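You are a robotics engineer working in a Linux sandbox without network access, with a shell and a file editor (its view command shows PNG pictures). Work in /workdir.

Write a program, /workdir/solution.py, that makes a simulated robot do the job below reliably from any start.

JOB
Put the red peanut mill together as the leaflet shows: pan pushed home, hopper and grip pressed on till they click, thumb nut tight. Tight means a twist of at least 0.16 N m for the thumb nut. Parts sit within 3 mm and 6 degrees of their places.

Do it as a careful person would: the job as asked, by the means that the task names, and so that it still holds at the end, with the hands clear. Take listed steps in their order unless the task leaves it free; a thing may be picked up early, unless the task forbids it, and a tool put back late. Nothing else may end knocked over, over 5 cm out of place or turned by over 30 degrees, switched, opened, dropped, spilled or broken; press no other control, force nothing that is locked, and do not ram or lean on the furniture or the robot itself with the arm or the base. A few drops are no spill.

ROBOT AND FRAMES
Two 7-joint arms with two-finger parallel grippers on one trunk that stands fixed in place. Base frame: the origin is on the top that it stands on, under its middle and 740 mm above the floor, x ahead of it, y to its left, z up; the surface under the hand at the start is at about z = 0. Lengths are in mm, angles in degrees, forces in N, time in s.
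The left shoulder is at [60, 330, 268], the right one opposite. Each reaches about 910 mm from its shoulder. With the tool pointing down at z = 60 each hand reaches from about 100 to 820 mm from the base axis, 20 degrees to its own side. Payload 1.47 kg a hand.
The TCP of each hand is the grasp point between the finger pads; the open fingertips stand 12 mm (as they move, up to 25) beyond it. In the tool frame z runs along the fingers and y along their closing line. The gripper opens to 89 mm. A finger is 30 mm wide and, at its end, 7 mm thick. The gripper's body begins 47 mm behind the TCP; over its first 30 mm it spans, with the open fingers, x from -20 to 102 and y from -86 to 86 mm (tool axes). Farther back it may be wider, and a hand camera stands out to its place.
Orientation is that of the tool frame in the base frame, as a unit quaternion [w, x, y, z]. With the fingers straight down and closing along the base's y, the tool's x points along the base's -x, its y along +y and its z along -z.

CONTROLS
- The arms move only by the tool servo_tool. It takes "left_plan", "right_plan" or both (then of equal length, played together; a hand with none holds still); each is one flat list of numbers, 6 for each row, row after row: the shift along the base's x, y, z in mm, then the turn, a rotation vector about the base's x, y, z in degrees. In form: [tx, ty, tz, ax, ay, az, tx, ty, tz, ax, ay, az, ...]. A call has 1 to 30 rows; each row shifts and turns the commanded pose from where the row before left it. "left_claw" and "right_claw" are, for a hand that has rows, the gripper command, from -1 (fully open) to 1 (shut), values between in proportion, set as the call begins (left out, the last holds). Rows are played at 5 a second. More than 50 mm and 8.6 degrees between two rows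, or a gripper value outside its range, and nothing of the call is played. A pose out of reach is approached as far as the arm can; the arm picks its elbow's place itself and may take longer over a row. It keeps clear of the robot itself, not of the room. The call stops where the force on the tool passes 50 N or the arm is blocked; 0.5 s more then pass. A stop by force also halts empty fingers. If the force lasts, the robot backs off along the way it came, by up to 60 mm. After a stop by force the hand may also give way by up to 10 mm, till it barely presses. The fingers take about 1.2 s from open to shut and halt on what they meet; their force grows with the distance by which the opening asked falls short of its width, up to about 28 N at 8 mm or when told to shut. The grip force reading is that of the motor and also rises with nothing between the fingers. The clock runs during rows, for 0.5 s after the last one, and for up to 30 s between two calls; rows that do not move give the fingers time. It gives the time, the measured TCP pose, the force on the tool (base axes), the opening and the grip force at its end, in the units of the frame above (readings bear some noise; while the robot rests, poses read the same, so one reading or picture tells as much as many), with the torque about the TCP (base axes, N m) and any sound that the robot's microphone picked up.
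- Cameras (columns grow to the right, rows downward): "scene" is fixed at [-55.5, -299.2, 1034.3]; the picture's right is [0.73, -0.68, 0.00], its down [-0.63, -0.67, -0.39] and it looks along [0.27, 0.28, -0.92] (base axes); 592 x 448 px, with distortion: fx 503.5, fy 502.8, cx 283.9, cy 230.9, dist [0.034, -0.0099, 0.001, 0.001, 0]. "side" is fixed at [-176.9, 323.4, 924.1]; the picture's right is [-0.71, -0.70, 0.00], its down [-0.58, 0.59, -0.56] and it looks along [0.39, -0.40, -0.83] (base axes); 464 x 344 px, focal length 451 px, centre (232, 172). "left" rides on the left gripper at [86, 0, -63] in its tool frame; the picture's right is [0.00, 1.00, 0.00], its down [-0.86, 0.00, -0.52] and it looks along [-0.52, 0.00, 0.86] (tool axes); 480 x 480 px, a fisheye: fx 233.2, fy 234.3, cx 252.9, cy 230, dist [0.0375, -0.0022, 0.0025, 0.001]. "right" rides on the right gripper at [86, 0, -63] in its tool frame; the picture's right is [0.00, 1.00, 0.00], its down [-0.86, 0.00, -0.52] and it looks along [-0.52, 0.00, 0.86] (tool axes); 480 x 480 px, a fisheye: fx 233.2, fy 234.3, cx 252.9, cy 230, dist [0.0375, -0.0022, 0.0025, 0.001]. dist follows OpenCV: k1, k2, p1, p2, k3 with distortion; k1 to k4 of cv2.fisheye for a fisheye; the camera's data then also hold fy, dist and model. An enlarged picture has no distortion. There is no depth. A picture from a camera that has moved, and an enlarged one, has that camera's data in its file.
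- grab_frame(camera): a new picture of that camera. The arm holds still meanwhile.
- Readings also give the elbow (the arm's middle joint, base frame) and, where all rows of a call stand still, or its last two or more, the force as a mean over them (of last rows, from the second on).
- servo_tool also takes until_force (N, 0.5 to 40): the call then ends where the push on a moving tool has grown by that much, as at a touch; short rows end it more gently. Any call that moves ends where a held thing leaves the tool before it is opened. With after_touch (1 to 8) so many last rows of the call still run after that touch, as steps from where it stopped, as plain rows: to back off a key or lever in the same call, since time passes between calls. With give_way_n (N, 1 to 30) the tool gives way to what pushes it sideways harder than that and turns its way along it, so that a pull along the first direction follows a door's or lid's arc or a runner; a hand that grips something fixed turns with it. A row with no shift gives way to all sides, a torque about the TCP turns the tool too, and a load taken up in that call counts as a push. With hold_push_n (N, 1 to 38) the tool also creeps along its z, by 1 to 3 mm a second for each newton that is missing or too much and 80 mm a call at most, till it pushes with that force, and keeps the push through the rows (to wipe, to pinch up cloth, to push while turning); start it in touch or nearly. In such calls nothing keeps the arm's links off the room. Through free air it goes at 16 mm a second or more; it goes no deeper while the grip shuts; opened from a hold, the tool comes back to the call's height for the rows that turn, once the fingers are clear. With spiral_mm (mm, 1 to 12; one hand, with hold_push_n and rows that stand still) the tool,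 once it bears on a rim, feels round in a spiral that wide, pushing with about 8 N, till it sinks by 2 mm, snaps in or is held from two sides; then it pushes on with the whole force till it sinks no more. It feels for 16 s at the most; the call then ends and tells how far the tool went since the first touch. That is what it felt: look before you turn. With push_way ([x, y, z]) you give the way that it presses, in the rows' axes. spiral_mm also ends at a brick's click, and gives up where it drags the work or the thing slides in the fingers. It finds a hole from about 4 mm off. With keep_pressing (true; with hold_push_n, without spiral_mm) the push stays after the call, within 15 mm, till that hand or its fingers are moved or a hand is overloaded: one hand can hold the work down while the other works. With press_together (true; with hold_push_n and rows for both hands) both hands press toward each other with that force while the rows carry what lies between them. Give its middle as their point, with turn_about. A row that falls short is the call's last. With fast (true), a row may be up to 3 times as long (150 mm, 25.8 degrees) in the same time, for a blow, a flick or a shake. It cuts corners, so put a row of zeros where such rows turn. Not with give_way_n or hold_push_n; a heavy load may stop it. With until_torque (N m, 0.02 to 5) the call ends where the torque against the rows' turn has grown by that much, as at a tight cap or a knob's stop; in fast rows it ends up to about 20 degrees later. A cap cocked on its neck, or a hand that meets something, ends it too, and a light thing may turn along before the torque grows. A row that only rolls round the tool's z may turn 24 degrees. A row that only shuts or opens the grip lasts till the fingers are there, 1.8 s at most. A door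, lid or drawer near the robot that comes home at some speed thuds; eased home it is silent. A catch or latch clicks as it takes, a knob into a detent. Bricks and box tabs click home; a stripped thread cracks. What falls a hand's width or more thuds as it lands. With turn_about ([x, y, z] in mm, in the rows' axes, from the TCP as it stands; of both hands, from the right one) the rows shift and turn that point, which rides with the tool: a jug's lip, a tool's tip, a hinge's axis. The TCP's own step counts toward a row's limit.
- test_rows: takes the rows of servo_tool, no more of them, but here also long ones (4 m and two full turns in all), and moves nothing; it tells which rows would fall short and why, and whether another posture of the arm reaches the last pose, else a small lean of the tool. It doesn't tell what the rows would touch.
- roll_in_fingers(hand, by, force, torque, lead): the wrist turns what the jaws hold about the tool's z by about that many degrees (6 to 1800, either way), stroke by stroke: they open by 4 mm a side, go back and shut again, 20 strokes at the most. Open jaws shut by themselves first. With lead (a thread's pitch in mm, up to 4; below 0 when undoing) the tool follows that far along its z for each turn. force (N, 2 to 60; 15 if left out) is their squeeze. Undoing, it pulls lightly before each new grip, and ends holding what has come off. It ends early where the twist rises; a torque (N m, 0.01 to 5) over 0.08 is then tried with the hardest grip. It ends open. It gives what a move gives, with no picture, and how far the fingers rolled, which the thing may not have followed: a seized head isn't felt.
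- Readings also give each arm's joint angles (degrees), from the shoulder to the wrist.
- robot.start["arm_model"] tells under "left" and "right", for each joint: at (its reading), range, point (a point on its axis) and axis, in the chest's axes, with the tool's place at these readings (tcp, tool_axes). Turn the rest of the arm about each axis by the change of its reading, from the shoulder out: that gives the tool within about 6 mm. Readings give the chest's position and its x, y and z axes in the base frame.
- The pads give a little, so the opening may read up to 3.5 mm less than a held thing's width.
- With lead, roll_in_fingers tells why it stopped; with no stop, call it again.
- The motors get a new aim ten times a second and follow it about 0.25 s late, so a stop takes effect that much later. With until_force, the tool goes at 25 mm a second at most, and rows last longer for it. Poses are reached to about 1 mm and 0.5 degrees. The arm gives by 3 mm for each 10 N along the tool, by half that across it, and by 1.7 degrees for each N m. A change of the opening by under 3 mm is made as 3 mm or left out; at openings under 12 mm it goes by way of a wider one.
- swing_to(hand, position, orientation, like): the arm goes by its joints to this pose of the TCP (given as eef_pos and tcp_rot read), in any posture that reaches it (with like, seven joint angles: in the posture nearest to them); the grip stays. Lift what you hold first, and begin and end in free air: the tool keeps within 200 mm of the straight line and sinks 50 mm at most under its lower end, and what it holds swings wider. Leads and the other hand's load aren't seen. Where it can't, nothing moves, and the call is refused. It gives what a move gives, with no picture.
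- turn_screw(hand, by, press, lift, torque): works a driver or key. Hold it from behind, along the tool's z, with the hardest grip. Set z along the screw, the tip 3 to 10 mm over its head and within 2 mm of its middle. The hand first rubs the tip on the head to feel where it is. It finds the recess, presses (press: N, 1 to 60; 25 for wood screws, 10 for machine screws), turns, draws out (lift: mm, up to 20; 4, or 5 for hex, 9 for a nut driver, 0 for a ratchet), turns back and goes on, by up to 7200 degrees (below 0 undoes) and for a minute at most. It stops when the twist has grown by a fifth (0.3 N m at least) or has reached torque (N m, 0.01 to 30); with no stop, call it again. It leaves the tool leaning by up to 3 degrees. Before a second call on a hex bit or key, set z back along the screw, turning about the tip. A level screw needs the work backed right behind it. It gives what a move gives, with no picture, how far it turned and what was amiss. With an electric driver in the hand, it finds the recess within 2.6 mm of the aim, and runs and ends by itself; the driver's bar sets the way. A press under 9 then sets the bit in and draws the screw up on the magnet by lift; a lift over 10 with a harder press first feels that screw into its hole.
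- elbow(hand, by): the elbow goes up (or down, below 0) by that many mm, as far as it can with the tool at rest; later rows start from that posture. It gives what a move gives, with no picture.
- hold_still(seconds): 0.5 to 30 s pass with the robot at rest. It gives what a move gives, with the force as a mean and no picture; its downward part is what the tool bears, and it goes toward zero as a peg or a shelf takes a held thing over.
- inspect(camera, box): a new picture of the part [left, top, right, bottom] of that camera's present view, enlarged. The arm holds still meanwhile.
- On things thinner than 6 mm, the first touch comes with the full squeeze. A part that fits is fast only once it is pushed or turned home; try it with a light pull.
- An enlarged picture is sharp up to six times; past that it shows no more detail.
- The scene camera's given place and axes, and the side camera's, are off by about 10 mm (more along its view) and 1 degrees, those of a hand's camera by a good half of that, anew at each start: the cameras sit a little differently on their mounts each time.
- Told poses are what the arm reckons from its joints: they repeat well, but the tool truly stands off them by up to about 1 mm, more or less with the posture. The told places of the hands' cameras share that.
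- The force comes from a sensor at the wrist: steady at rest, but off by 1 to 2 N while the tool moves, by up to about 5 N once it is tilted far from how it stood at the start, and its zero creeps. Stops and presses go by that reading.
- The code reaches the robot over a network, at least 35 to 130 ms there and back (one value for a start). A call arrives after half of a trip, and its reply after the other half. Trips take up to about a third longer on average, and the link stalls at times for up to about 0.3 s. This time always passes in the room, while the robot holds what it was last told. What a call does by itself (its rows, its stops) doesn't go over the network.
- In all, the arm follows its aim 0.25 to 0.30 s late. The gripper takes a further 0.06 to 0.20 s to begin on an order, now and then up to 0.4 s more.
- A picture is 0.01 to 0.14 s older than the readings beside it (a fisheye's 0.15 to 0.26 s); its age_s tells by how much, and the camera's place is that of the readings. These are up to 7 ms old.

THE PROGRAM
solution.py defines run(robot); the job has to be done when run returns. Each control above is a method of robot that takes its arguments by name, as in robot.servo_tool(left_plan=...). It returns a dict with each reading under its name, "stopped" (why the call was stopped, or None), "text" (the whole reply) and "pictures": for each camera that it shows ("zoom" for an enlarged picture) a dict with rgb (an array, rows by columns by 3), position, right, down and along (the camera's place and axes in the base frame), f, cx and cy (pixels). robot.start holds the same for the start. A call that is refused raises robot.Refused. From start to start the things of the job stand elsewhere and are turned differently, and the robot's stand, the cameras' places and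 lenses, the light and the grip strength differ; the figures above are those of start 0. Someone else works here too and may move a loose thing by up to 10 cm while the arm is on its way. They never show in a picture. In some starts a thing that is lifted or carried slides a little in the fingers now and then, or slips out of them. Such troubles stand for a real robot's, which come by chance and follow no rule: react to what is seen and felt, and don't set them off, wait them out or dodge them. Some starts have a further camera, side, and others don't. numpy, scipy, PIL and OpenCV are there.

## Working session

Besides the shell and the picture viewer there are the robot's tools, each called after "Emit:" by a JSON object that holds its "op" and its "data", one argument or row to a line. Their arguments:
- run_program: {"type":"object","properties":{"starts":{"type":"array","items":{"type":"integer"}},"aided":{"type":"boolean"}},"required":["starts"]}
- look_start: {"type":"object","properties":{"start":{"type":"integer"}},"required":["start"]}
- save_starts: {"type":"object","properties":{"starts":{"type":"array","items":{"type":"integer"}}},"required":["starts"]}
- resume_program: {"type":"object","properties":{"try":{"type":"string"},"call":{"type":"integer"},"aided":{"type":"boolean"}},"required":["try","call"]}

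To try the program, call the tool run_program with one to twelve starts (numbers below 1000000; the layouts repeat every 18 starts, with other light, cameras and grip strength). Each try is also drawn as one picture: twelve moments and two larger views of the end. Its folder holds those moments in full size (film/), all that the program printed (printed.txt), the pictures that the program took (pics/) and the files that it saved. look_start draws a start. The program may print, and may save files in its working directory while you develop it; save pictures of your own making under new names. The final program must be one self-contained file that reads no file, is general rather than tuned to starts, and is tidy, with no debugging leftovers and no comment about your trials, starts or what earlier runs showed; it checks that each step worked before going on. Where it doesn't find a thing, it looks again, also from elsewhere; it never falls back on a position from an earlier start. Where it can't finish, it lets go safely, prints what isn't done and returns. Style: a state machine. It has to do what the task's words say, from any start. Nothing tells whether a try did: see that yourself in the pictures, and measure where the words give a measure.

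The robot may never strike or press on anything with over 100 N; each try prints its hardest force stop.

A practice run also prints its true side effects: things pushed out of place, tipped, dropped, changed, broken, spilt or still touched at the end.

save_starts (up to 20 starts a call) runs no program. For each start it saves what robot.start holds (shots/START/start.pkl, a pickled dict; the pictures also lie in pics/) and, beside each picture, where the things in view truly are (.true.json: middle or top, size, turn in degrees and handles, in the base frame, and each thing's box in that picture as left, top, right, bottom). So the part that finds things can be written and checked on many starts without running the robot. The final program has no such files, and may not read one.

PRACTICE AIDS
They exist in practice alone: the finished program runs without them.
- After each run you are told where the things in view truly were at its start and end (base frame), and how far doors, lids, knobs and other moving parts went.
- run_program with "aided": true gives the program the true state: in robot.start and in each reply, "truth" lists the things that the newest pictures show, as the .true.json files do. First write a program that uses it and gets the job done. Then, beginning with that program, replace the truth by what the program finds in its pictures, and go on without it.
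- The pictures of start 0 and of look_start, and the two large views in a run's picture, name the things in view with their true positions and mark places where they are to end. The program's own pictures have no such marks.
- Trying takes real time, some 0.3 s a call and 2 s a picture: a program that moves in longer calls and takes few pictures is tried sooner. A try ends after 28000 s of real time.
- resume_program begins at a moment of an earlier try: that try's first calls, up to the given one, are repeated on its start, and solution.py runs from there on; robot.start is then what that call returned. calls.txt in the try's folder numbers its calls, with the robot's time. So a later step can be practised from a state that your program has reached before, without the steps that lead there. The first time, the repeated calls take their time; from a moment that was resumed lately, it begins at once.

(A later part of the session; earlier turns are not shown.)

```bash
cd /workdir && cat src/a_head.py src/b1_shapes.py src/b2_models.py
```

```text
"""Assembles the peanut mill as its leaflet shows.

Lengths are in mm, angles in degrees, poses are 4 x 4 matrices in the robot's base frame.
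"""
import contextlib
import functools
import itertools
from collections import Counter, namedtuple

import cv2
import numpy as np
from scipy.linalg import block_diag
from scipy.ndimage import map_coordinates
from scipy.optimize import least_squares
from scipy.spatial.transform import Rotation

HANDS = ("left", "right")
EX, EY, EZ = np.eye(3)


def other(hand):
    return HANDS[hand == "left"]


def side(hand):
    return 1 if hand == "left" else -1


# ---------------------------------------------------------------- poses

def unit(v):
    v = np.asarray(v, float)
    return v / (np.linalg.norm(v, axis=-1, keepdims=True) + 1e-12)


def pose(position=(0, 0, 0), rotation=None):
    T = np.eye(4)
    T[:3, 3] = position
    if rotation is not None:
        T[:3, :3] = rotation
    return T


def shift(x=0.0, y=0.0, z=0.0):
    return pose((x, y, z))


def turn(axis, degrees, about=(0, 0, 0)):
    R = Rotation.from_rotvec(unit(axis) * degrees, degrees=True).as_matrix()
    return pose(np.asarray(about, float) - R @ about, R)


def inv(T):
    return pose(-T[:3, :3].T @ T[:3, 3], T[:3, :3].T)


def apply(T, points):
    return np.asarray(points, float) @ T[:3, :3].T + T[:3, 3]


def rotvec(R):
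    return Rotation.from_matrix(R[..., :3, :3]).as_rotvec(degrees=True)


def twist(x):
    """The pose of a shift and a rotation vector in radians."""
    return pose(x[:3], Rotation.from_rotvec(x[3:6]).as_matrix())


def angle(a, b):
    return float(np.degrees(np.arccos(np.clip(unit(a) @ unit(b), -1, 1))))


def heading(v):
    return float(np.degrees(np.arctan2(v[1], v[0])))


def wrap(degrees, period=360):
    return (degrees + period / 2) % period - period / 2


def gap(A, B):
    """The distance and the angle between two poses."""
    return (float(np.linalg.norm(A[:3, 3] - B[:3, 3])),
            float(np.linalg.norm(rotvec(A[:3, :3] @ B[:3, :3].T))))


def aligning(a, b, about=(0, 0, 0)):
    """The shortest turn that takes direction a to direction b."""
    axis = np.cross(a, b)
    if np.linalg.norm(axis) < 1e-9:
        axis = np.cross(a, (0.6, 0.48, 0.64))
    return turn(axis, angle(a, b), about)


def blend(A, B, s):
    R = Rotation.from_rotvec(s * rotvec(B[:3, :3] @ A[:3, :3].T), degrees=True).as_matrix()
    return pose(A[:3, 3] + s * (B[:3, 3] - A[:3, 3]), R @ A[:3, :3])


def tool_down(position, yaw=0.0, lean=0.0):
    """Fingers down; the camera looks toward yaw, and the tips lean that way."""
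    return pose(position) @ turn(EZ, yaw) @ turn(EY, 180 - lean)


# ---------------------------------------------------------------- solid shapes

SMOOTH = np.cos(np.radians(21))


def arc(radius, start=0.0, end=360.0, centre=(0, 0), count=None):
    count = count or max(4, int(abs(end - start) / 10) + 1)
    a = np.radians(np.linspace(start, end, count, endpoint=abs(end - start) < 360))
    return np.c_[np.cos(a), np.sin(a)] * radius + centre


def rectangle(x0, x1, y0, y1):
    return np.array([(x0, y0), (x1, y0), (x1, y1), (x0, y1)], float)


def along_loop(loop, spacing):
    """Evenly spaced points of a closed polygon, and its direction there."""
    steps = np.roll(loop, -1, 0) - loop
    ends = np.cumsum(np.linalg.norm(steps, axis=1))
    count = max(4, int(ends[-1] / spacing))
    s = (np.arange(count) + 0.5) * ends[-1] / count
    i = np.searchsorted(ends, s)
    return loop[i] + steps[i] - unit(steps[i]) * (ends[i] - s)[:, None], unit(steps[i])


def corners(loop):
    steps = unit(np.roll(loop, -1, 0) - loop)
    return loop[np.sum(steps * np.roll(steps, 1, 0), 1) < SMOOTH]


class Outline:
    """The signed distance to a flat figure: one polygon less the others."""

    def __init__(self, loops):
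        self.loops = [np.asarray(loop, float) for loop in loops]
        self.low, self.high = self.loops[0].min(0) - 12, self.loops[0].max(0) + 12
        self.cell = max(0.2, (self.high - self.low).max() / 700)
        mask = np.zeros(np.ceil((self.high - self.low) / self.cell).astype(int)[::-1] + 1, np.uint8)
        for i, loop in enumerate(self.loops):
            cv2.fillPoly(mask, [np.round((loop - self.low) / self.cell * 16).astype(np.int32)], int(i == 0), shift=4)
        outside, inside = (cv2.distanceTransform(m, cv2.DIST_L2, 0) for m in (1 - mask, mask))
        self.field = (outside - inside + mask) * self.cell

    def distance(self, uv):
        near = np.clip(uv, self.low, self.high)
        value = map_coordinates(self.field, ((near - self.low) / self.cell).T[::-1], order=1, mode="nearest")
        beyond = np.maximum(np.abs(uv - (self.low + self.high) / 2) - (self.high - self.low) / 2 + 12, 0)
        return np.where(np.any(near != uv, 1), np.maximum(value, np.hypot(*beyond.T)), value)


class Prism:
    def __init__(self, loops, bottom, top, edges=True):
        self.outline, self.bottom, self.top, self.edges = Outline(loops), bottom, top, edges
        self.box = np.r_[self.outline.low + 12, bottom], np.r_[self.outline.high - 12, top]

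    def distance(self, p):
        a, b = self.outline.distance(p[:, :2]), np.maximum(self.bottom - p[:, 2], p[:, 2] - self.top)
        return np.where((a > 0) & (b > 0), np.hypot(a, b), np.maximum(a, b))

    def creases(self, spacing):
        """Rows of a point and the edge's direction."""
        heights = along_loop(np.array([(0, self.bottom), (0, self.top)], float), spacing)[0][:, 1]
        for loop in self.outline.loops:
            points, ways = along_loop(loop, spacing)
            yield from ([*p, z, *w, 0] for z in (self.bottom, self.top) for p, w in zip(points, ways))
            yield from ([*c, z, 0, 0, 1] for c in corners(loop) for z in heights[:len(heights) // 2])

    def contours(self, eye, spacing):
        return np.zeros((0, 6))


class Lathe:
    """A counter-clockwise profile of (radius, height), spun about an upright axis."""

    def __init__(self, profile, centre=(0, 0), edges=True):
        self.profile, self.centre, self.edges = np.array(profile, float), np.array(centre, float), edges
        self.outline = Outline([np.where(self.profile == (0, np.nan), -3, self.profile)])
        radius, top = self.profile.max(0)
        self.box = np.r_[self.centre - radius, self.profile[:, 1].min()], np.r_[self.centre + radius, top]

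    def distance(self, p):
        return self.outline.distance(np.c_[np.hypot(*(p[:, :2] - self.centre).T), p[:, 2]])

    def creases(self, spacing):
        for radius, z in corners(self.profile):
            if radius:
                ring = arc(1, count=max(12, int(2 * np.pi * radius / spacing)))
                yield from ([*(self.centre + radius * c), z, -c[1], c[0], 0] for c in ring)

    def contours(self, eye, spacing):
        """Where the surface turns away from the eye."""
        points, ways = along_loop(self.profile, spacing)
        keep = (points[:, 0] > 0) & (ways[:, 1] > 0.05)
        (r, z), (nz, nr) = points[keep].T, (ways[keep] * (-1, 1)).T
        side = eye[:2] - self.centre
        cos = (nr * r - nz * (eye[2] - z)) / (nr * np.hypot(*side) + 1e-9)
        r, z, nr, nz, cos = (np.tile(v[np.abs(cos) < 1], 2) for v in (r, z, nr, nz, cos))
        a = np.arctan2(side[1], side[0]) + np.arccos(cos) * np.repeat((1, -1), len(cos) // 2)
        out = np.c_[np.cos(a), np.sin(a)]
        p = np.c_[self.centre + out * r[:, None], z]
        rows = [np.c_[p, unit(np.cross(np.c_[out * nr[:, None], nz], p - eye))]]
        steps = unit(np.roll(self.profile, -1, 0) - self.profile)
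        for (r, z), below, above in zip(self.profile, np.roll(steps, 1, 0), steps):
            if r and SMOOTH <= below @ above:
                out = arc(1, count=int(2 * np.pi * r / spacing))
                p = np.c_[self.centre + out * r, np.full(len(out), z)]
                facing = [np.sum(np.c_[out * w[1], np.full(len(out), -w[0])] * (eye - p), 1) for w in (below, above)]
                rows.append(np.c_[p, -out[:, 1], out[:, 0], 0 * p[:, 2]][facing[0] * facing[1] < 0])
        return np.vstack(rows)


def block(x0, x1, y0, y1, z0, z1, edges=True):
    return Prism([rectangle(x0, x1, y0, y1)], z0, z1, edges)


class Body:
    """A union of shapes, with the edges that it shows to a camera."""

    def __init__(self, shapes, spacing=1.5):
        self.shapes, self.spacing = shapes, spacing
        self.low = np.min([s.box[0] for s in shapes], 0)
        self.high = np.max([s.box[1] for s in shapes], 0)
        self.centre, self.radius = (self.low + self.high) / 2, np.linalg.norm(self.high - self.low) / 2
        rows = np.array([row for s in shapes if s.edges for row in s.creases(spacing)], float).reshape(-1, 6)
        a = unit(np.cross(rows[:, 3:], (0.36, 0.48, 0.8)))
        ring = arc(max(0.9, spacing / 4), 3, 363, count=32)
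        around = rows[:, None, :3] + ring[:, :1] * a[:, None] + ring[:, 1:] * np.cross(rows[:, 3:], a)[:, None]
        filled = (self.distance(around.reshape(-1, 3), 2) < 0.08).reshape(-1, 32).sum(1)
        self.creases = rows[(np.abs(filled - 17) > 2) & (filled < 29)]

    def distance(self, p, limit=60.0):
        """The signed distance of points, cut off at the limit."""
        d = np.full(len(p), float(limit))
        close = np.flatnonzero(np.all((p > self.low - limit) & (p < self.high + limit), 1))
        for shape in self.shapes if len(close) else ():
            near = close[np.all((p[close] > shape.box[0] - limit) & (p[close] < shape.box[1] + limit), 1)]
            if len(near):
                d[near] = np.minimum(d[near], shape.distance(p[near]))
        return d

    def lowest(self, at):
        return apply(at, self.creases[:, :3])[:, 2].min()

    def hides(self, points, eye, depth=0.35):
        """Whether the body lies between each point and the eye."""
        ways = unit(eye - points)
        middle = np.sum((self.centre - points) * ways, 1)
        half = np.sqrt(np.maximum(0, self.radius ** 2 + middle ** 2 - np.sum((self.centre - points) ** 2, 1)))
        first = np.maximum(middle - half, 0.6)
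        last = np.minimum(middle + half, np.linalg.norm(eye - points, axis=1) - 12)
        hit = np.flatnonzero((half > 0) & (last > first))
        s = first[hit, None] + (last - first)[hit, None] * np.linspace(0, 1, 48) ** 1.5
        samples = points[hit, None] + s[..., None] * ways[hit, None]
        hidden = np.zeros(len(points), bool)
        hidden[hit] = (self.distance(samples.reshape(-1, 3), 1) < -depth).reshape(-1, 48).any(1)
        return hidden

    def edges(self, eye):
        """Rows of a point and a direction, whether they are hidden or not."""
        return np.vstack([self.creases] + [s.contours(eye, self.spacing) for s in self.shapes if s.edges])

# ---------------------------------------------------------------- the mill, its parts and its surroundings
# A part's origin is on its underside, on its axis. The mill's front is its -y.

BOARD_TOP = 8.0
ROD_TOP = 164.5
CRANK_THROW = 75.0


def mill_body():
    plate = np.vstack([arc(14, a, a + 90, c) for a, c in
                       ((0, (48, 41)), (90, (-48, 41)), (180, (-48, -81)), (270, (48, -81)))])
    wall = np.array([(27.3, 36), (27.3, -33), (30.3, -40), (39, -40), (39, 43)])
    outlets = [arc(4.5, centre=c, count=20) for c in arc(14.5, count=4)]
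    socket = np.vstack([arc(33, 10.1, 169.9, count=20), arc(26.1, 167.2, 12.8, count=20)])
    return Body([Prism([plate], 0, 10), Prism([np.vstack([wall, wall[::-1] * (-1, 1)])], 10, 54),
                 Prism([rectangle(-39, 39, -40, 43)] + outlets, 54, 62),
                 Prism([socket], 62, 74), Prism([-socket], 62, 74),
                 Lathe([(0, 62), (3, 62), (3, ROD_TOP - 1), (2, ROD_TOP), (0, ROD_TOP)])], 2.5)


def pan_body():
    outer = [(-26, 0), (26, 0), (26, 72), (23, 75), (-23, 75), (-26, 72)]
    return Body([Prism([outer, rectangle(-23.1, 23.1, 3, 71)], 4, 36), Prism([outer], 0, 4),
                 block(-7, 7, -30, 0, 9, 35)], 2.0)


def auger_body():
    return Body([Lathe([(3.3, 0), (16.2, 0), (17.2, 1), (17.2, 4), (9.4, 24), (9.4, 81.3), (3.3, 81.3)]),
                 Lathe([(3.3, 81), (6.6, 81), (6.6, 91), (3.3, 91)], edges=False),
                 Lathe([(4, 28), (15.3, 28), (15.3, 55), (4, 55)], edges=False)])


def crank_body():
    outline = np.vstack([arc(14.5, 28.9, 331.1, count=30), arc(11, -140.5, 140.5, (CRANK_THROW, 0), count=28)])
    return Body([Prism([outline, rectangle(-6.8, 6.8, -6.8, 6.8)], 0, 10),
                 Lathe([(0, 10), (4, 10), (4, 24.8), (2.8, 26), (0, 26)], (CRANK_THROW, 0))])


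BODIES = {
    "mill": mill_body(),
    "pan": pan_body(),
    "burr": Body([Lathe([(18, 0), (24.5, 0), (25.5, 1), (25.5, 22.8), (24.3, 24), (21.4, 24)]),
                  block(24, 33.6, -5, 5, 0, 11.2), block(-33.6, -24, -5, 5, 0, 11.2)]),
    "auger": auger_body(),
    "hopper": Body([Lathe([(25.9, 0), (29.5, 0), (29.5, 56), (25.9, 56)])], 2.0),
    "cover": Body([Lathe([(10, 0), (24.4, 0), (25.4, 1), (25.4, 7), (29.5, 7), (29.5, 16.5), (28, 18), (10, 18)])]),
    "crank": crank_body(),
    "nut": Body([Lathe([(3.3, 0), (9, 0), (9, 4), (13.4, 4), (13.4, 15), (3.3, 15)])], 1.0),
    "grip": Body([Lathe([(0, 17), (4.3, 17), (4.3, 0), (12, 0), (12, 18), (14.5, 24), (14.5, 30.5), (13.6, 33.2),
                         (12, 35.2), (9.6, 36.6), (6, 38), (0, 38)])], 1.0),
    "board": Body([block(-310, 310, -140, 140, 0, BOARD_TOP)], 12.0),
    "fittings": Body([block(125, 135, 30, 80, BOARD_TOP, 16), block(175, 185, 30, 80, BOARD_TOP, 16),
                      Lathe([(0, BOARD_TOP), (2.8, BOARD_TOP), (2.8, 24), (0, 24)], (215, -70))]),
    "leaflet": Body([Prism([[(0, 0), (193, 0), (150, 263), (146, 265)]], -210, 210)], 12.0),
}

# The square at the auger's top, which takes the crank.
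SQUARE = Body([block(-6.5, 6.5, -6.5, 6.5, 81.3, 89.8), block(-5.3, 5.3, -5.3, 5.3, 89, 91)], 0.6)

# The table, the robot's stand and the feet of its arms, in the base frame.
TABLE = Body([block(-90, 900, -900, 900, -40, 0, False)])
STAND = Body([Lathe([(0, 0), (52, 0), (52, 50), (36, 76), (24, 100), (0, 100)]), block(-115, 80, -27, 27, 100, 121),
              Lathe([(0, 120), (20, 120), (24, 300), (45, 700), (0, 700)], (-14, 0))], 4.0)
FOOT = Body([Lathe([(0, 0), (64, 0), (64, 10), (50, 10), (50, 320), (0, 320)])], 4.0)

# Where each part belongs, in the mill's frame.
SEATS = {"mill": shift(), "pan": shift(0, -39, 10), "burr": shift(z=62), "auger": shift(z=62), "hopper": shift(z=74),
         "cover": shift(z=123), "crank": shift(z=143.3), "nut": shift(z=154), "grip": shift(CRANK_THROW, 0, 154)}


# ---------------------------------------------------------------- the gripper, in the tool's frame

FULL_OPENING = 88.8
FINGER = Body([block(-15.5, 15.5, 0.3, 7.5, -38, 0.3, False), block(-12, 12, 6, 13, -50, -7, False),
               block(-15, 15, 3, 45, -85, -38, False)])
PALM = Body([block(-26, 33, -56, 56, -150, -44, False)])


def fingertip(opening):
    """How far the fingertips stand beyond the TCP."""
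    return float(np.sqrt(54.7 ** 2 - (opening / 2 - 9.4) ** 2) - 30)


def gripper_screens(tool, opening):
    finger = shift(0, opening / 2, fingertip(opening))
    return [(FINGER, tool @ finger), (FINGER, tool @ turn(EZ, 180) @ finger), (PALM, tool)]
```

```bash
cd /workdir && cat src/b3_vision.py src/c_arm.py src/d_rig.py
```

```text
# ---------------------------------------------------------------- pictures and pose fitting

# How well a model's edges match a picture where the thing isn't; more than that is evidence.
CHANCE = 0.25


class View:
    """A picture with its camera's pose, and what of the robot stands in front of the lens."""

    def __init__(self, picture, camera, screens=()):
        self.rgb, self.camera, self.screens = picture["rgb"], camera, list(screens)
        self.focal = np.array([picture["f"], picture.get("fy", picture["f"])])
        self.middle = np.array([picture["cx"], picture["cy"]])
        self.fisheye = picture["dist"] if picture.get("model") == "fisheye" else None
        self.cache = {}

    @property
    def eye(self):
        return self.camera[:3, 3]

    def project(self, points):
        p = (np.atleast_2d(points) - self.eye) @ self.camera[:3, :3]
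        if self.fisheye is None:
            return p[:, :2] / np.maximum(p[:, 2:], 1) * self.focal + self.middle
        r = np.hypot(p[:, 0], p[:, 1]) + 1e-9
        t = np.arctan2(r, p[:, 2])
        bent = t * np.polyval([*self.fisheye[::-1], 1], t * t)
        return p[:, :2] * (bent / r)[:, None] * self.focal + self.middle

    def covers(self, uv, border=3):
        inside = np.all((uv > border) & (uv < np.array(self.rgb.shape[1::-1]) - 1 - border), 1)
        if self.fisheye is not None:
            inside &= np.linalg.norm((uv - self.middle) / self.focal, axis=1) < 1.08
        return inside

    def scale(self, point):
        """Pixels for each mm at a point."""
        return self.focal[0] / np.linalg.norm(point - self.eye)

    def tones(self):
        return np.log(self.rgb.astype(np.float32) + 30)

    def slopes(self, blur):
        """The picture's gradients and their noise."""
        if blur not in self.cache:
            smooth = cv2.GaussianBlur(self.tones(), (0, 0), blur)
            gx, gy = (cv2.Sobel(smooth, cv2.CV_32F, *d, scale=blur / 8) for d in ((1, 0), (0, 1)))
            noise = np.median(np.sqrt(np.sum(gx[::3, ::3] ** 2 + gy[::3, ::3] ** 2, 2)))
            self.cache[blur] = gx, gy, float(np.clip(noise, 0.003, 0.012))
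        return self.cache[blur]

    def profiles(self, uv, normals, offsets, blur):
        """How clear an edge crosses each normal at each offset, from 0 to 1."""
        gx, gy, noise = self.slopes(blur)
        at = (uv[:, None] + offsets[:, None] * normals[:, None]).astype(np.float32)
        gx, gy = (cv2.remap(g, at, None, cv2.INTER_LINEAR) for g in (gx, gy))
        nx, ny = normals.T[:, :, None, None]
        across, along = np.sum((gx * nx + gy * ny) ** 2, 2), np.sum((gx * ny - gy * nx) ** 2, 2)
        strength = np.sqrt(np.maximum(0, across - 4 * along - noise ** 2))
        return np.sqrt(across), strength / (strength + 4 * noise)


def visible_edges(pieces, T, view, others=(), most=900):
    """Edge points and directions, in the base frame, of pieces (body, pose) that move with T."""
    placed = [(body, T @ at) for body, at in pieces]
    found = []
    for body, at in placed:
        rows = body.edges(apply(inv(at), view.eye))
        points, ways = apply(at, rows[:, :3]), rows[:, 3:] @ at[:3, :3].T
        keep = np.flatnonzero(view.covers(view.project(points)) &
                              (np.abs(np.sum(unit(points - view.eye) * ways, 1)) < 0.97))
        keep = keep[np.linspace(0, len(keep) - 1, min(most, len(keep))).astype(int)]
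        for cover, where in placed + list(others) + view.screens:
            back = inv(where)
            keep = keep[~cover.hides(apply(back, points[keep]), apply(back, view.eye))]
        found.append(np.c_[points, ways][keep])
    return np.vstack(found)


class Trace:
    """The edges that one view shows near a model's edges, and how the model's edges move with its pose."""

    def __init__(self, view, rows, pivot, reach):
        points = rows[:, :3]
        self.scale = view.scale(points.mean(0))
        self.uv = view.project(points)
        flow = np.stack([view.project(points + 0.1 * e) - self.uv for e in np.eye(3)], 2) * 10
        normals = unit(np.einsum("nij,nj->ni", flow, rows[:, 3:]))[:, ::-1] * (1, -1)
        push = np.einsum("ni,nij->nj", normals, flow)
        self.jacobian = np.c_[push, np.cross(points - pivot, push)]
        span = max(4.0, reach * self.scale)
        self.step = 2.0 if span > 45 else 1.0
        self.offsets = np.arange(-np.ceil(span / self.step), np.ceil(span / self.step) + 1) * self.step
        height, clear = view.profiles(self.uv, normals, self.offsets, 1.8 if span > 45 else 1.1)
        before, here, after = height[:, :-2], height[:, 1:-1], height[:, 2:]
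        peak = (here > before) & (here >= after)
        self.peaks = np.pad(clear[:, 1:-1] * peak, ((0, 0), (1, 1)))
        exact = self.offsets[1:-1] + self.step * (after - before) / (2 * np.maximum(2 * here - before - after, 1e-9))
        best = np.argsort(-self.peaks[:, 1:-1], 1)[:, :7]
        self.places = np.take_along_axis(exact * peak, best, 1)
        self.weights = np.take_along_axis(self.peaks[:, 1:-1], best, 1)

    def merits(self, moves, width):
        """For many small moves of the model, how near its edges come to those of the picture."""
        near = np.exp(-0.5 * ((self.offsets[:, None, None] - self.places) / max(width * self.scale, 1)) ** 2)
        table = (near * self.weights).max(2)
        table[[0, -1]] = 0
        index = np.clip(np.rint((moves @ self.jacobian.T - self.offsets[0]) / self.step), 0, len(table) - 1)
        return table[index.astype(int), np.arange(table.shape[1])].mean(1)

    def pull(self, move, width):
        """The weight and the miss in pixels of each edge point."""
        miss = self.places - (self.jacobian @ move)[:, None]
        width = max(width * self.scale, 0.7)
        near = self.weights * np.exp(-0.5 * (miss / width) ** 2)
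        total = near.sum(1) + 1e-9
        return total / (total + 0.15) / (width ** 2 + 1), np.sum(near * miss, 1) / total

    def support(self, move):
        miss = self.places - (self.jacobian @ move)[:, None]
        return (self.weights * np.exp(-0.5 * (miss / max(0.4 * self.scale, 0.9)) ** 2)).max(1).mean()


class Fit:
    """The pose at which a model's edges match those of some views."""

    def __init__(self, pieces, guess, views, spread, others=(), pivot=None, play=0.5, frame=np.eye(4)):
        """spread: how far the guess may be off, in mm along and degrees about the axes of the frame."""
        self.pose, self.scores, self.information = guess, [0.0], np.zeros((6, 6))
        self.score = self.points = self.evidence = 0
        centre = pieces[0][0].centre if pivot is None else pivot
        sigma = np.r_[spread[:3], np.radians(spread[3:])] + 1e-4
        wide = min(30.0, 2 * (sigma[:3].max() + 0.6 * pieces[0][0].radius * sigma[3:].max()))
        scatter = np.kron(np.eye(2), frame[:3, :3]) * sigma
        prior = np.linalg.inv(scatter @ scatter.T)
        stages = (max(wide, 4.0), 250), (max(wide / 3, 3.0), 400), (2.5, 700), (1.5, 900)
        for stage, (reach, most) in enumerate(stages):
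            self.pivot = apply(self.pose, centre)
            seen = [(view, visible_edges(pieces, self.pose, view, others, most)) for view in views]
            traces = [Trace(view, rows, self.pivot, reach) for view, rows in seen if len(rows) > 12]
            if not traces:
                return
            off = np.r_[self.pivot - apply(guess, centre), np.radians(rotvec(self.pose @ inv(guess)))]
            if stage < 2:
                move = self.explore(traces, off, prior, scatter / (1 + 1.5 * stage), reach)
                moves = self.settle(traces, move, off, prior, play, (reach / 12, reach / 20))
            else:
                moves = self.settle(traces, np.zeros(6), off, prior, play, (reach / 3.5, reach / 5, reach / 8))
            self.pose = pose(self.pivot) @ twist(moves[0]) @ pose(-self.pivot) @ self.pose
        self.scores = [trace.support(move) for trace, move in zip(traces, moves[1:])]
        counts = [len(trace.uv) for trace in traces]
        self.score, self.points = float(np.average(self.scores, weights=np.minimum(counts, 100))), sum(counts)
        self.evidence = (np.array(self.scores) - CHANCE) @ counts / len(views)

    def beats(self, rival, margin):
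        """Whether this fit has more evidence than another, by a margin for each edge point."""
        return self.evidence > rival.evidence + margin * rival.points / len(rival.scores)

    @staticmethod
    def explore(traces, off, prior, scatter, reach):
        """A random search that narrows down on the best moves."""
        random = np.random.default_rng(0)
        best = np.zeros((1, 6))
        for count, narrow, width in ((1500, 1.0, 1 / 7), (700, 0.35, 1 / 11), (500, 0.15, 1 / 18)):
            moves = np.vstack([best, best[np.arange(count) % len(best)] +
                               random.normal(size=(count, 6)) @ scatter.T * narrow])
            merit = np.mean([trace.merits(moves, reach * width) for trace in traces], 0)
            best = moves[np.argsort(0.002 * np.sum((moves + off) @ prior * (moves + off), 1) - merit)[:20]]
        return best[0]

    def settle(self, traces, move, off, prior, play, widths):
        """Weighted least squares; each camera may stand off its told place by about the play."""
        size = 6 + 3 * len(traces)
        x = np.r_[move, np.zeros(size - 6)]
        prior = block_diag(prior, np.eye(size - 6) / (play if len(traces) > 1 else 1e-3) ** 2)
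        maps = [np.c_[np.eye(6), np.eye(6, 3) @ np.eye(3, size - 6, 3 * i)] for i in range(len(traces))]
        for width in np.repeat(widths, 4):
            H, g = np.zeros((size, size)), np.zeros(size)
            for trace, M in zip(traces, maps):
                weight, miss = trace.pull(M @ x, width)
                J = trace.jacobian @ M
                H, g = H + 0.4 * J.T @ (J * weight[:, None]), g + 0.4 * J.T @ (weight * miss)
            x = x + np.linalg.solve(H + prior, g - prior @ (x + np.r_[off, np.zeros(size - 6)]))
        self.information = H[:6, :6]
        return [x[:6]] + [M @ x for M in maps]


def solve_mount(sightings, mount, mill):
    """A camera's true pose on its hand and the mill's pose, from the mill's fits in views from several sides.

    A sighting is the tool's pose and the fit that was made with the camera on the given mount.
    """
    def unpack(x):
        return mount @ twist(x[:6]), pose(x[6:9]) @ mill @ turn(EZ, np.degrees(x[9]))

    def misses(x):
        truly, place = unpack(x)
        found = [x[:3] / 6, x[3:6] / 0.012, [(place[2, 3] - BOARD_TOP) / 0.4]]
        for tool, fit in sightings:
            drift = tool @ mount @ inv(truly) @ inv(tool) @ place @ inv(fit.pose)
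            miss = np.r_[apply(drift, fit.pivot) - fit.pivot, np.radians(rotvec(drift))]
            doubt = np.linalg.inv(fit.information + 1e-6 * np.eye(6)) * 9 + np.diag([0.5] * 3 + [0.002] * 3) ** 2
            found.append(np.linalg.solve(np.linalg.cholesky(doubt), miss))
        return np.concatenate(found)

    result = least_squares(misses, np.zeros(10), loss="soft_l1", x_scale=[1, 1, 1, .005, .005, .005, 1, 1, 1, .005])
    return *unpack(result.x), float(np.sqrt(np.mean(result.fun ** 2)))


# ---------------------------------------------------------------- arm kinematics

class Arm:
    """Forward and inverse kinematics of one arm, for many postures at once."""

    WRIST = 200.0
    EASY = np.array([45.0, -15.0, -10.0, 120.0, 0.0, 80.0, 0.0])
    STIFFNESS = np.array([0.15, 0.6, 1.0, 0.3, 0.7, 0.3, 0.05])
    LIMITS = np.array([(-120, 170), (-65, 105), (-170, 170), (20, 174), (-175, 175), (-70, 140), (-175, 175)]).T
    SEEDS = np.array([[0, -20, 0, 125, 0, 80, 0], [50, -50, -60, 125, -40, 80, 0], [-50, -50, 60, 125, 40, 80, 0],
                      [0, -10, 0, 150, 100, 60, 0], [0, -10, 0, 150, -100, 60, 0],
                      [0, -10, 0, 155, 150, -30, 0], [0, -10, 0, 155, -150, -30, 0]], float)

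    def __init__(self, model, chest):
        self.at = np.array(model["at"])
        self.low, self.high = np.clip(np.array(model["range"]).T, *self.LIMITS)
        self.points = apply(chest, model["point"])
        self.axes = unit(model["axis"]) @ chest[:3, :3].T
        u, _, v = np.linalg.svd(np.array(model["tool_axes"]).T)
        self.tool = chest @ pose(model["tcp"], u @ v)
        self.cross = np.array([np.cross(a, np.eye(3)).T for a in self.axes])

    def chain(self, q):
        """The tool's poses, and the points and axes of the joints."""
        q = np.radians(np.atleast_2d(q) - self.at)
        R, t = np.tile(np.eye(3), (len(q), 1, 1)), np.zeros((len(q), 3))
        points, axes = [], []
        for i, K in enumerate(self.cross):
            points.append(R @ self.points[i] + t)
            axes.append(R @ self.axes[i])
            s, c = np.sin(q[:, i])[:, None, None], np.cos(q[:, i])[:, None, None]
            R = R @ (np.eye(3) + s * K + (1 - c) * (K @ K))
            t = points[-1] - R @ self.points[i]
        T = np.tile(np.eye(4), (len(q), 1, 1))
        T[:, :3, :3], T[:, :3, 3] = R, t
        return T @ self.tool, np.stack(points, 1), np.stack(axes, 1)

    def margin(self, q):
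        return np.minimum(q - self.low, self.high - q).min(-1)

    def solve(self, goals, q, steps=25, relax=0.0):
        """Postures for the goals, starting from q; relax draws them toward an easy one."""
        q = np.array(np.broadcast_to(q, (max(len(goals), len(np.atleast_2d(q))), 7)), float)
        for step in range(steps + 1):
            T, points, axes = self.chain(q)
            swing = rotvec(goals[:, :3, :3] @ T[:, :3, :3].transpose(0, 2, 1))
            error = np.c_[(goals[:, :3, 3] - T[:, :3, 3]) / 4, swing]
            size = np.linalg.norm(error, axis=1)
            if step == steps or (not relax and size.max() < 0.05):
                return q, size < 0.3
            arms = np.cross(axes, T[:, None, :3, 3] - points) * np.radians(1) / 4
            J = np.concatenate([arms, axes], 2).transpose(0, 2, 1)
            pull = np.zeros_like(q)
            if relax and step < steps - 4:
                pull = self.STIFFNESS * (self.EASY - q) * 0.25
                pull += np.maximum(0, self.low + 22 - q) - np.maximum(0, q - self.high + 22)
                pull = np.clip(pull * relax, -12, 12)
            error = error * np.minimum(1, 35 / (size + 1e-9))[:, None] - np.einsum("nij,nj->ni", J, pull)
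            x = np.linalg.solve(J @ J.transpose(0, 2, 1) + 0.003 * np.eye(6), error[..., None])[..., 0]
            q = np.clip(q + pull + np.einsum("nij,ni->nj", J, x), self.low + 1, self.high - 1)

    def postures(self, goals):
        """Several postures for each goal: the goals' indices and the joint angles."""
        index = np.repeat(np.arange(len(goals)), len(self.SEEDS))
        q = np.tile(self.SEEDS, (len(goals), 1))
        wrist = goals[index, :3, 3] - self.WRIST * goals[index, :3, 2] - self.points[0]
        q[:, 0] += np.degrees(np.arctan2(wrist[:, 1], wrist[:, 0])) * self.axes[0, 2]
        T, _, axes = self.chain(q)
        across, wanted = T[:, :3, 0], goals[index, :3, 0]
        roll = np.arctan2(np.sum(np.cross(across, wanted) * axes[:, 6], 1), np.sum(across * wanted, 1))
        q[:, 6] = np.clip(np.degrees(roll), -150, 150)
        q, reached = self.solve(goals[index], q, 28, 1.0)
        return index[reached], q[reached]

    def balls(self, q):
        """The tool's poses, and spheres round the links from the shoulder to the flange."""
        T, p, axes = self.chain(q)
        forearm, last = unit(axes[:, 4] * np.sum(axes[:, 4] * (p[:, 4] - p[:, 3]), 1)[:, None]), T[:, :3, 2]
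        centres = ([p[:, 1] + t * (p[:, 2] - p[:, 1]) for t in (0, 0.35, 0.7)] + [p[:, 3]] +
                   [p[:, 4] - s * forearm for s in (290, 210, 135, 65, 0)] + [p[:, 6] - s * last for s in (95, 35)])
        radii = np.broadcast_to(np.array([80, 72, 68, 85, 62, 54, 52, 52, 58, 48, 46])[:, None], (len(T), 11, 1))
        return T, np.concatenate([np.stack(centres, 1), radii], 2)

    def freedom(self, q):
        """How readily the tool moves in its worst direction: zero in a singular posture."""
        T, points, axes = self.chain(q)
        arms = np.cross(axes, (T[:, :3, 3] - self.WRIST * T[:, :3, 2])[:, None] - points) / 300
        return np.linalg.svd(np.concatenate([arms, axes], 2), compute_uv=False)[:, -1]

    def strain(self, q):
        """How far a posture is from an easy one and how near to the joints' ends."""
        near = np.maximum(0, 25 - np.minimum(q - self.low, self.high - q))
        return (self.STIFFNESS * (q - self.EASY) ** 2).sum(-1) / 4000 + (near ** 2).sum(-1) / 150



# ---------------------------------------------------------------- the robot

class Trouble(Exception):
    """A step didn't go as planned."""


class Refusal(Trouble):
    """The robot wouldn't carry out a call."""


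class Moved(Trouble):
    """The mill isn't where it was last seen."""


def told_camera(picture):
    u, _, v = np.linalg.svd(np.c_[picture["right"], picture["down"], picture["along"]])
    return pose(picture["position"], u @ v)


class Rig:
    """The robot's controls and latest readings, in terms of poses."""

    def __init__(self, robot):
        self.robot, self.now, self.snaps = robot, robot.start, 0
        chest = pose(self.now["chest position"], np.array(self.now["chest axes"]).T)
        self.arms = {hand: Arm(self.now["arm_model"][hand], chest) for hand in HANDS}
        self.lenses = {hand: self.now["pictures"][hand] for hand in HANDS}
        self.mounts = {hand: inv(self.tool(hand)) @ told_camera(self.lenses[hand]) for hand in HANDS}
        self.aims = {hand: self.tool(hand) for hand in HANDS}
        self.settled = False

    def call(self, name, **arguments):
        try:
            reply = getattr(self.robot, name)(**arguments)
        except self.robot.Refused as refusal:
            raise Refusal(f"{name} was refused: {refusal}") from None
        if "left_eef_pos" in reply:
            self.now = reply
        self.snaps += "snap" in reply["text"]
        return reply

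    def tool(self, hand):
        w, x, y, z = self.now[hand + "_tcp_rot"]
        return pose(self.now[hand + "_eef_pos"], Rotation.from_quat((x, y, z, w)).as_matrix())

    def joints(self, hand):
        return np.array(self.now[hand + "_joint angles"], float)

    def opening(self, hand):
        return float(np.clip(self.now[hand + "_width"], 0, FULL_OPENING))

    def force(self, hand):
        return np.array(self.now[hand + "_force"], float)

    def rows(self, hand, rows, **options):
        """Plays the rows; tells whether they were stopped."""
        self.settled = False
        return bool(self.call("servo_tool", **{hand + "_plan": np.ravel(rows).tolist()}, **options)["stopped"])

    def step(self, hand, offset, swing=(0, 0, 0), speed=100.0, **options):
        """Shifts and turns the commanded pose; tells whether that was stopped."""
        count = max(1, int(np.ceil(max(np.linalg.norm(offset) * 5 / speed, np.linalg.norm(swing) / 6))))
        row = np.r_[offset, swing] / count
        stopped = any(self.rows(hand, [row] * min(30, count - done), **options) for done in range(0, count, 30))
        aim = self.aims[hand]
        aim = pose(aim[:3, 3] + offset, turn(swing, np.linalg.norm(swing))[:3, :3] @ aim[:3, :3])
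        self.aims[hand] = self.tool(hand) if stopped else aim
        return stopped

    def move(self, hand, goal, speed=100.0, **options):
        """Goes straight to a pose, making up for some of the last miss; tells whether it was stopped."""
        here = self.aims[hand] = blend(self.aims[hand], self.tool(hand), 0.3)
        return self.step(hand, goal[:3, 3] - here[:3, 3], rotvec(goal @ inv(here)), speed, **options)

    def swing(self, hand, posture):
        """Swings to a posture; tells whether the arm took about that one."""
        goal = self.arms[hand].chain(posture)[0][0]
        x, y, z, w = Rotation.from_matrix(goal[:3, :3]).as_quat().tolist()
        self.settled = False
        reply = self.call("swing_to", hand=hand, position=goal[:3, 3].tolist(), orientation=[w, x, y, z],
                          like=posture.tolist())
        self.aims[hand] = goal
        if gap(self.tool(hand), goal)[0] > 5:
            self.aims[hand] = self.tool(hand)
            raise Trouble(f"the {hand} arm's swing was cut short: {reply['stopped']}")
        return np.abs(self.joints(hand) - posture).max() < 45

    def jaws(self, hand, opening):
        self.rows(hand, np.zeros(6), **{hand + "_claw": float(np.clip(1 - 2 * opening / FULL_OPENING, -1, 1))})

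    def rest(self):
        if not self.settled:
            self.call("hold_still", seconds=0.5)
        self.settled = True

    def look(self, hand, point, radius):
        """An enlarged picture of the surroundings of a point."""
        self.rest()
        tool = self.tool(hand)
        lens = View(self.lenses[hand], tool @ self.mounts[hand])
        size = np.array(lens.rgb.shape[1::-1])
        half = np.clip(radius * lens.scale(point), size.min() / 12, size.min() / 3.6)
        middle = np.clip(lens.project(point)[0], half, size - half)
        box = np.rint(np.r_[middle - half, middle + half]).astype(int).tolist()
        picture = self.call("inspect", camera=hand, box=box)["pictures"]["zoom"]
        screens = [screen for each in HANDS for screen in gripper_screens(self.tool(each), self.opening(each))]
        return View(picture, lens.camera, screens)
```

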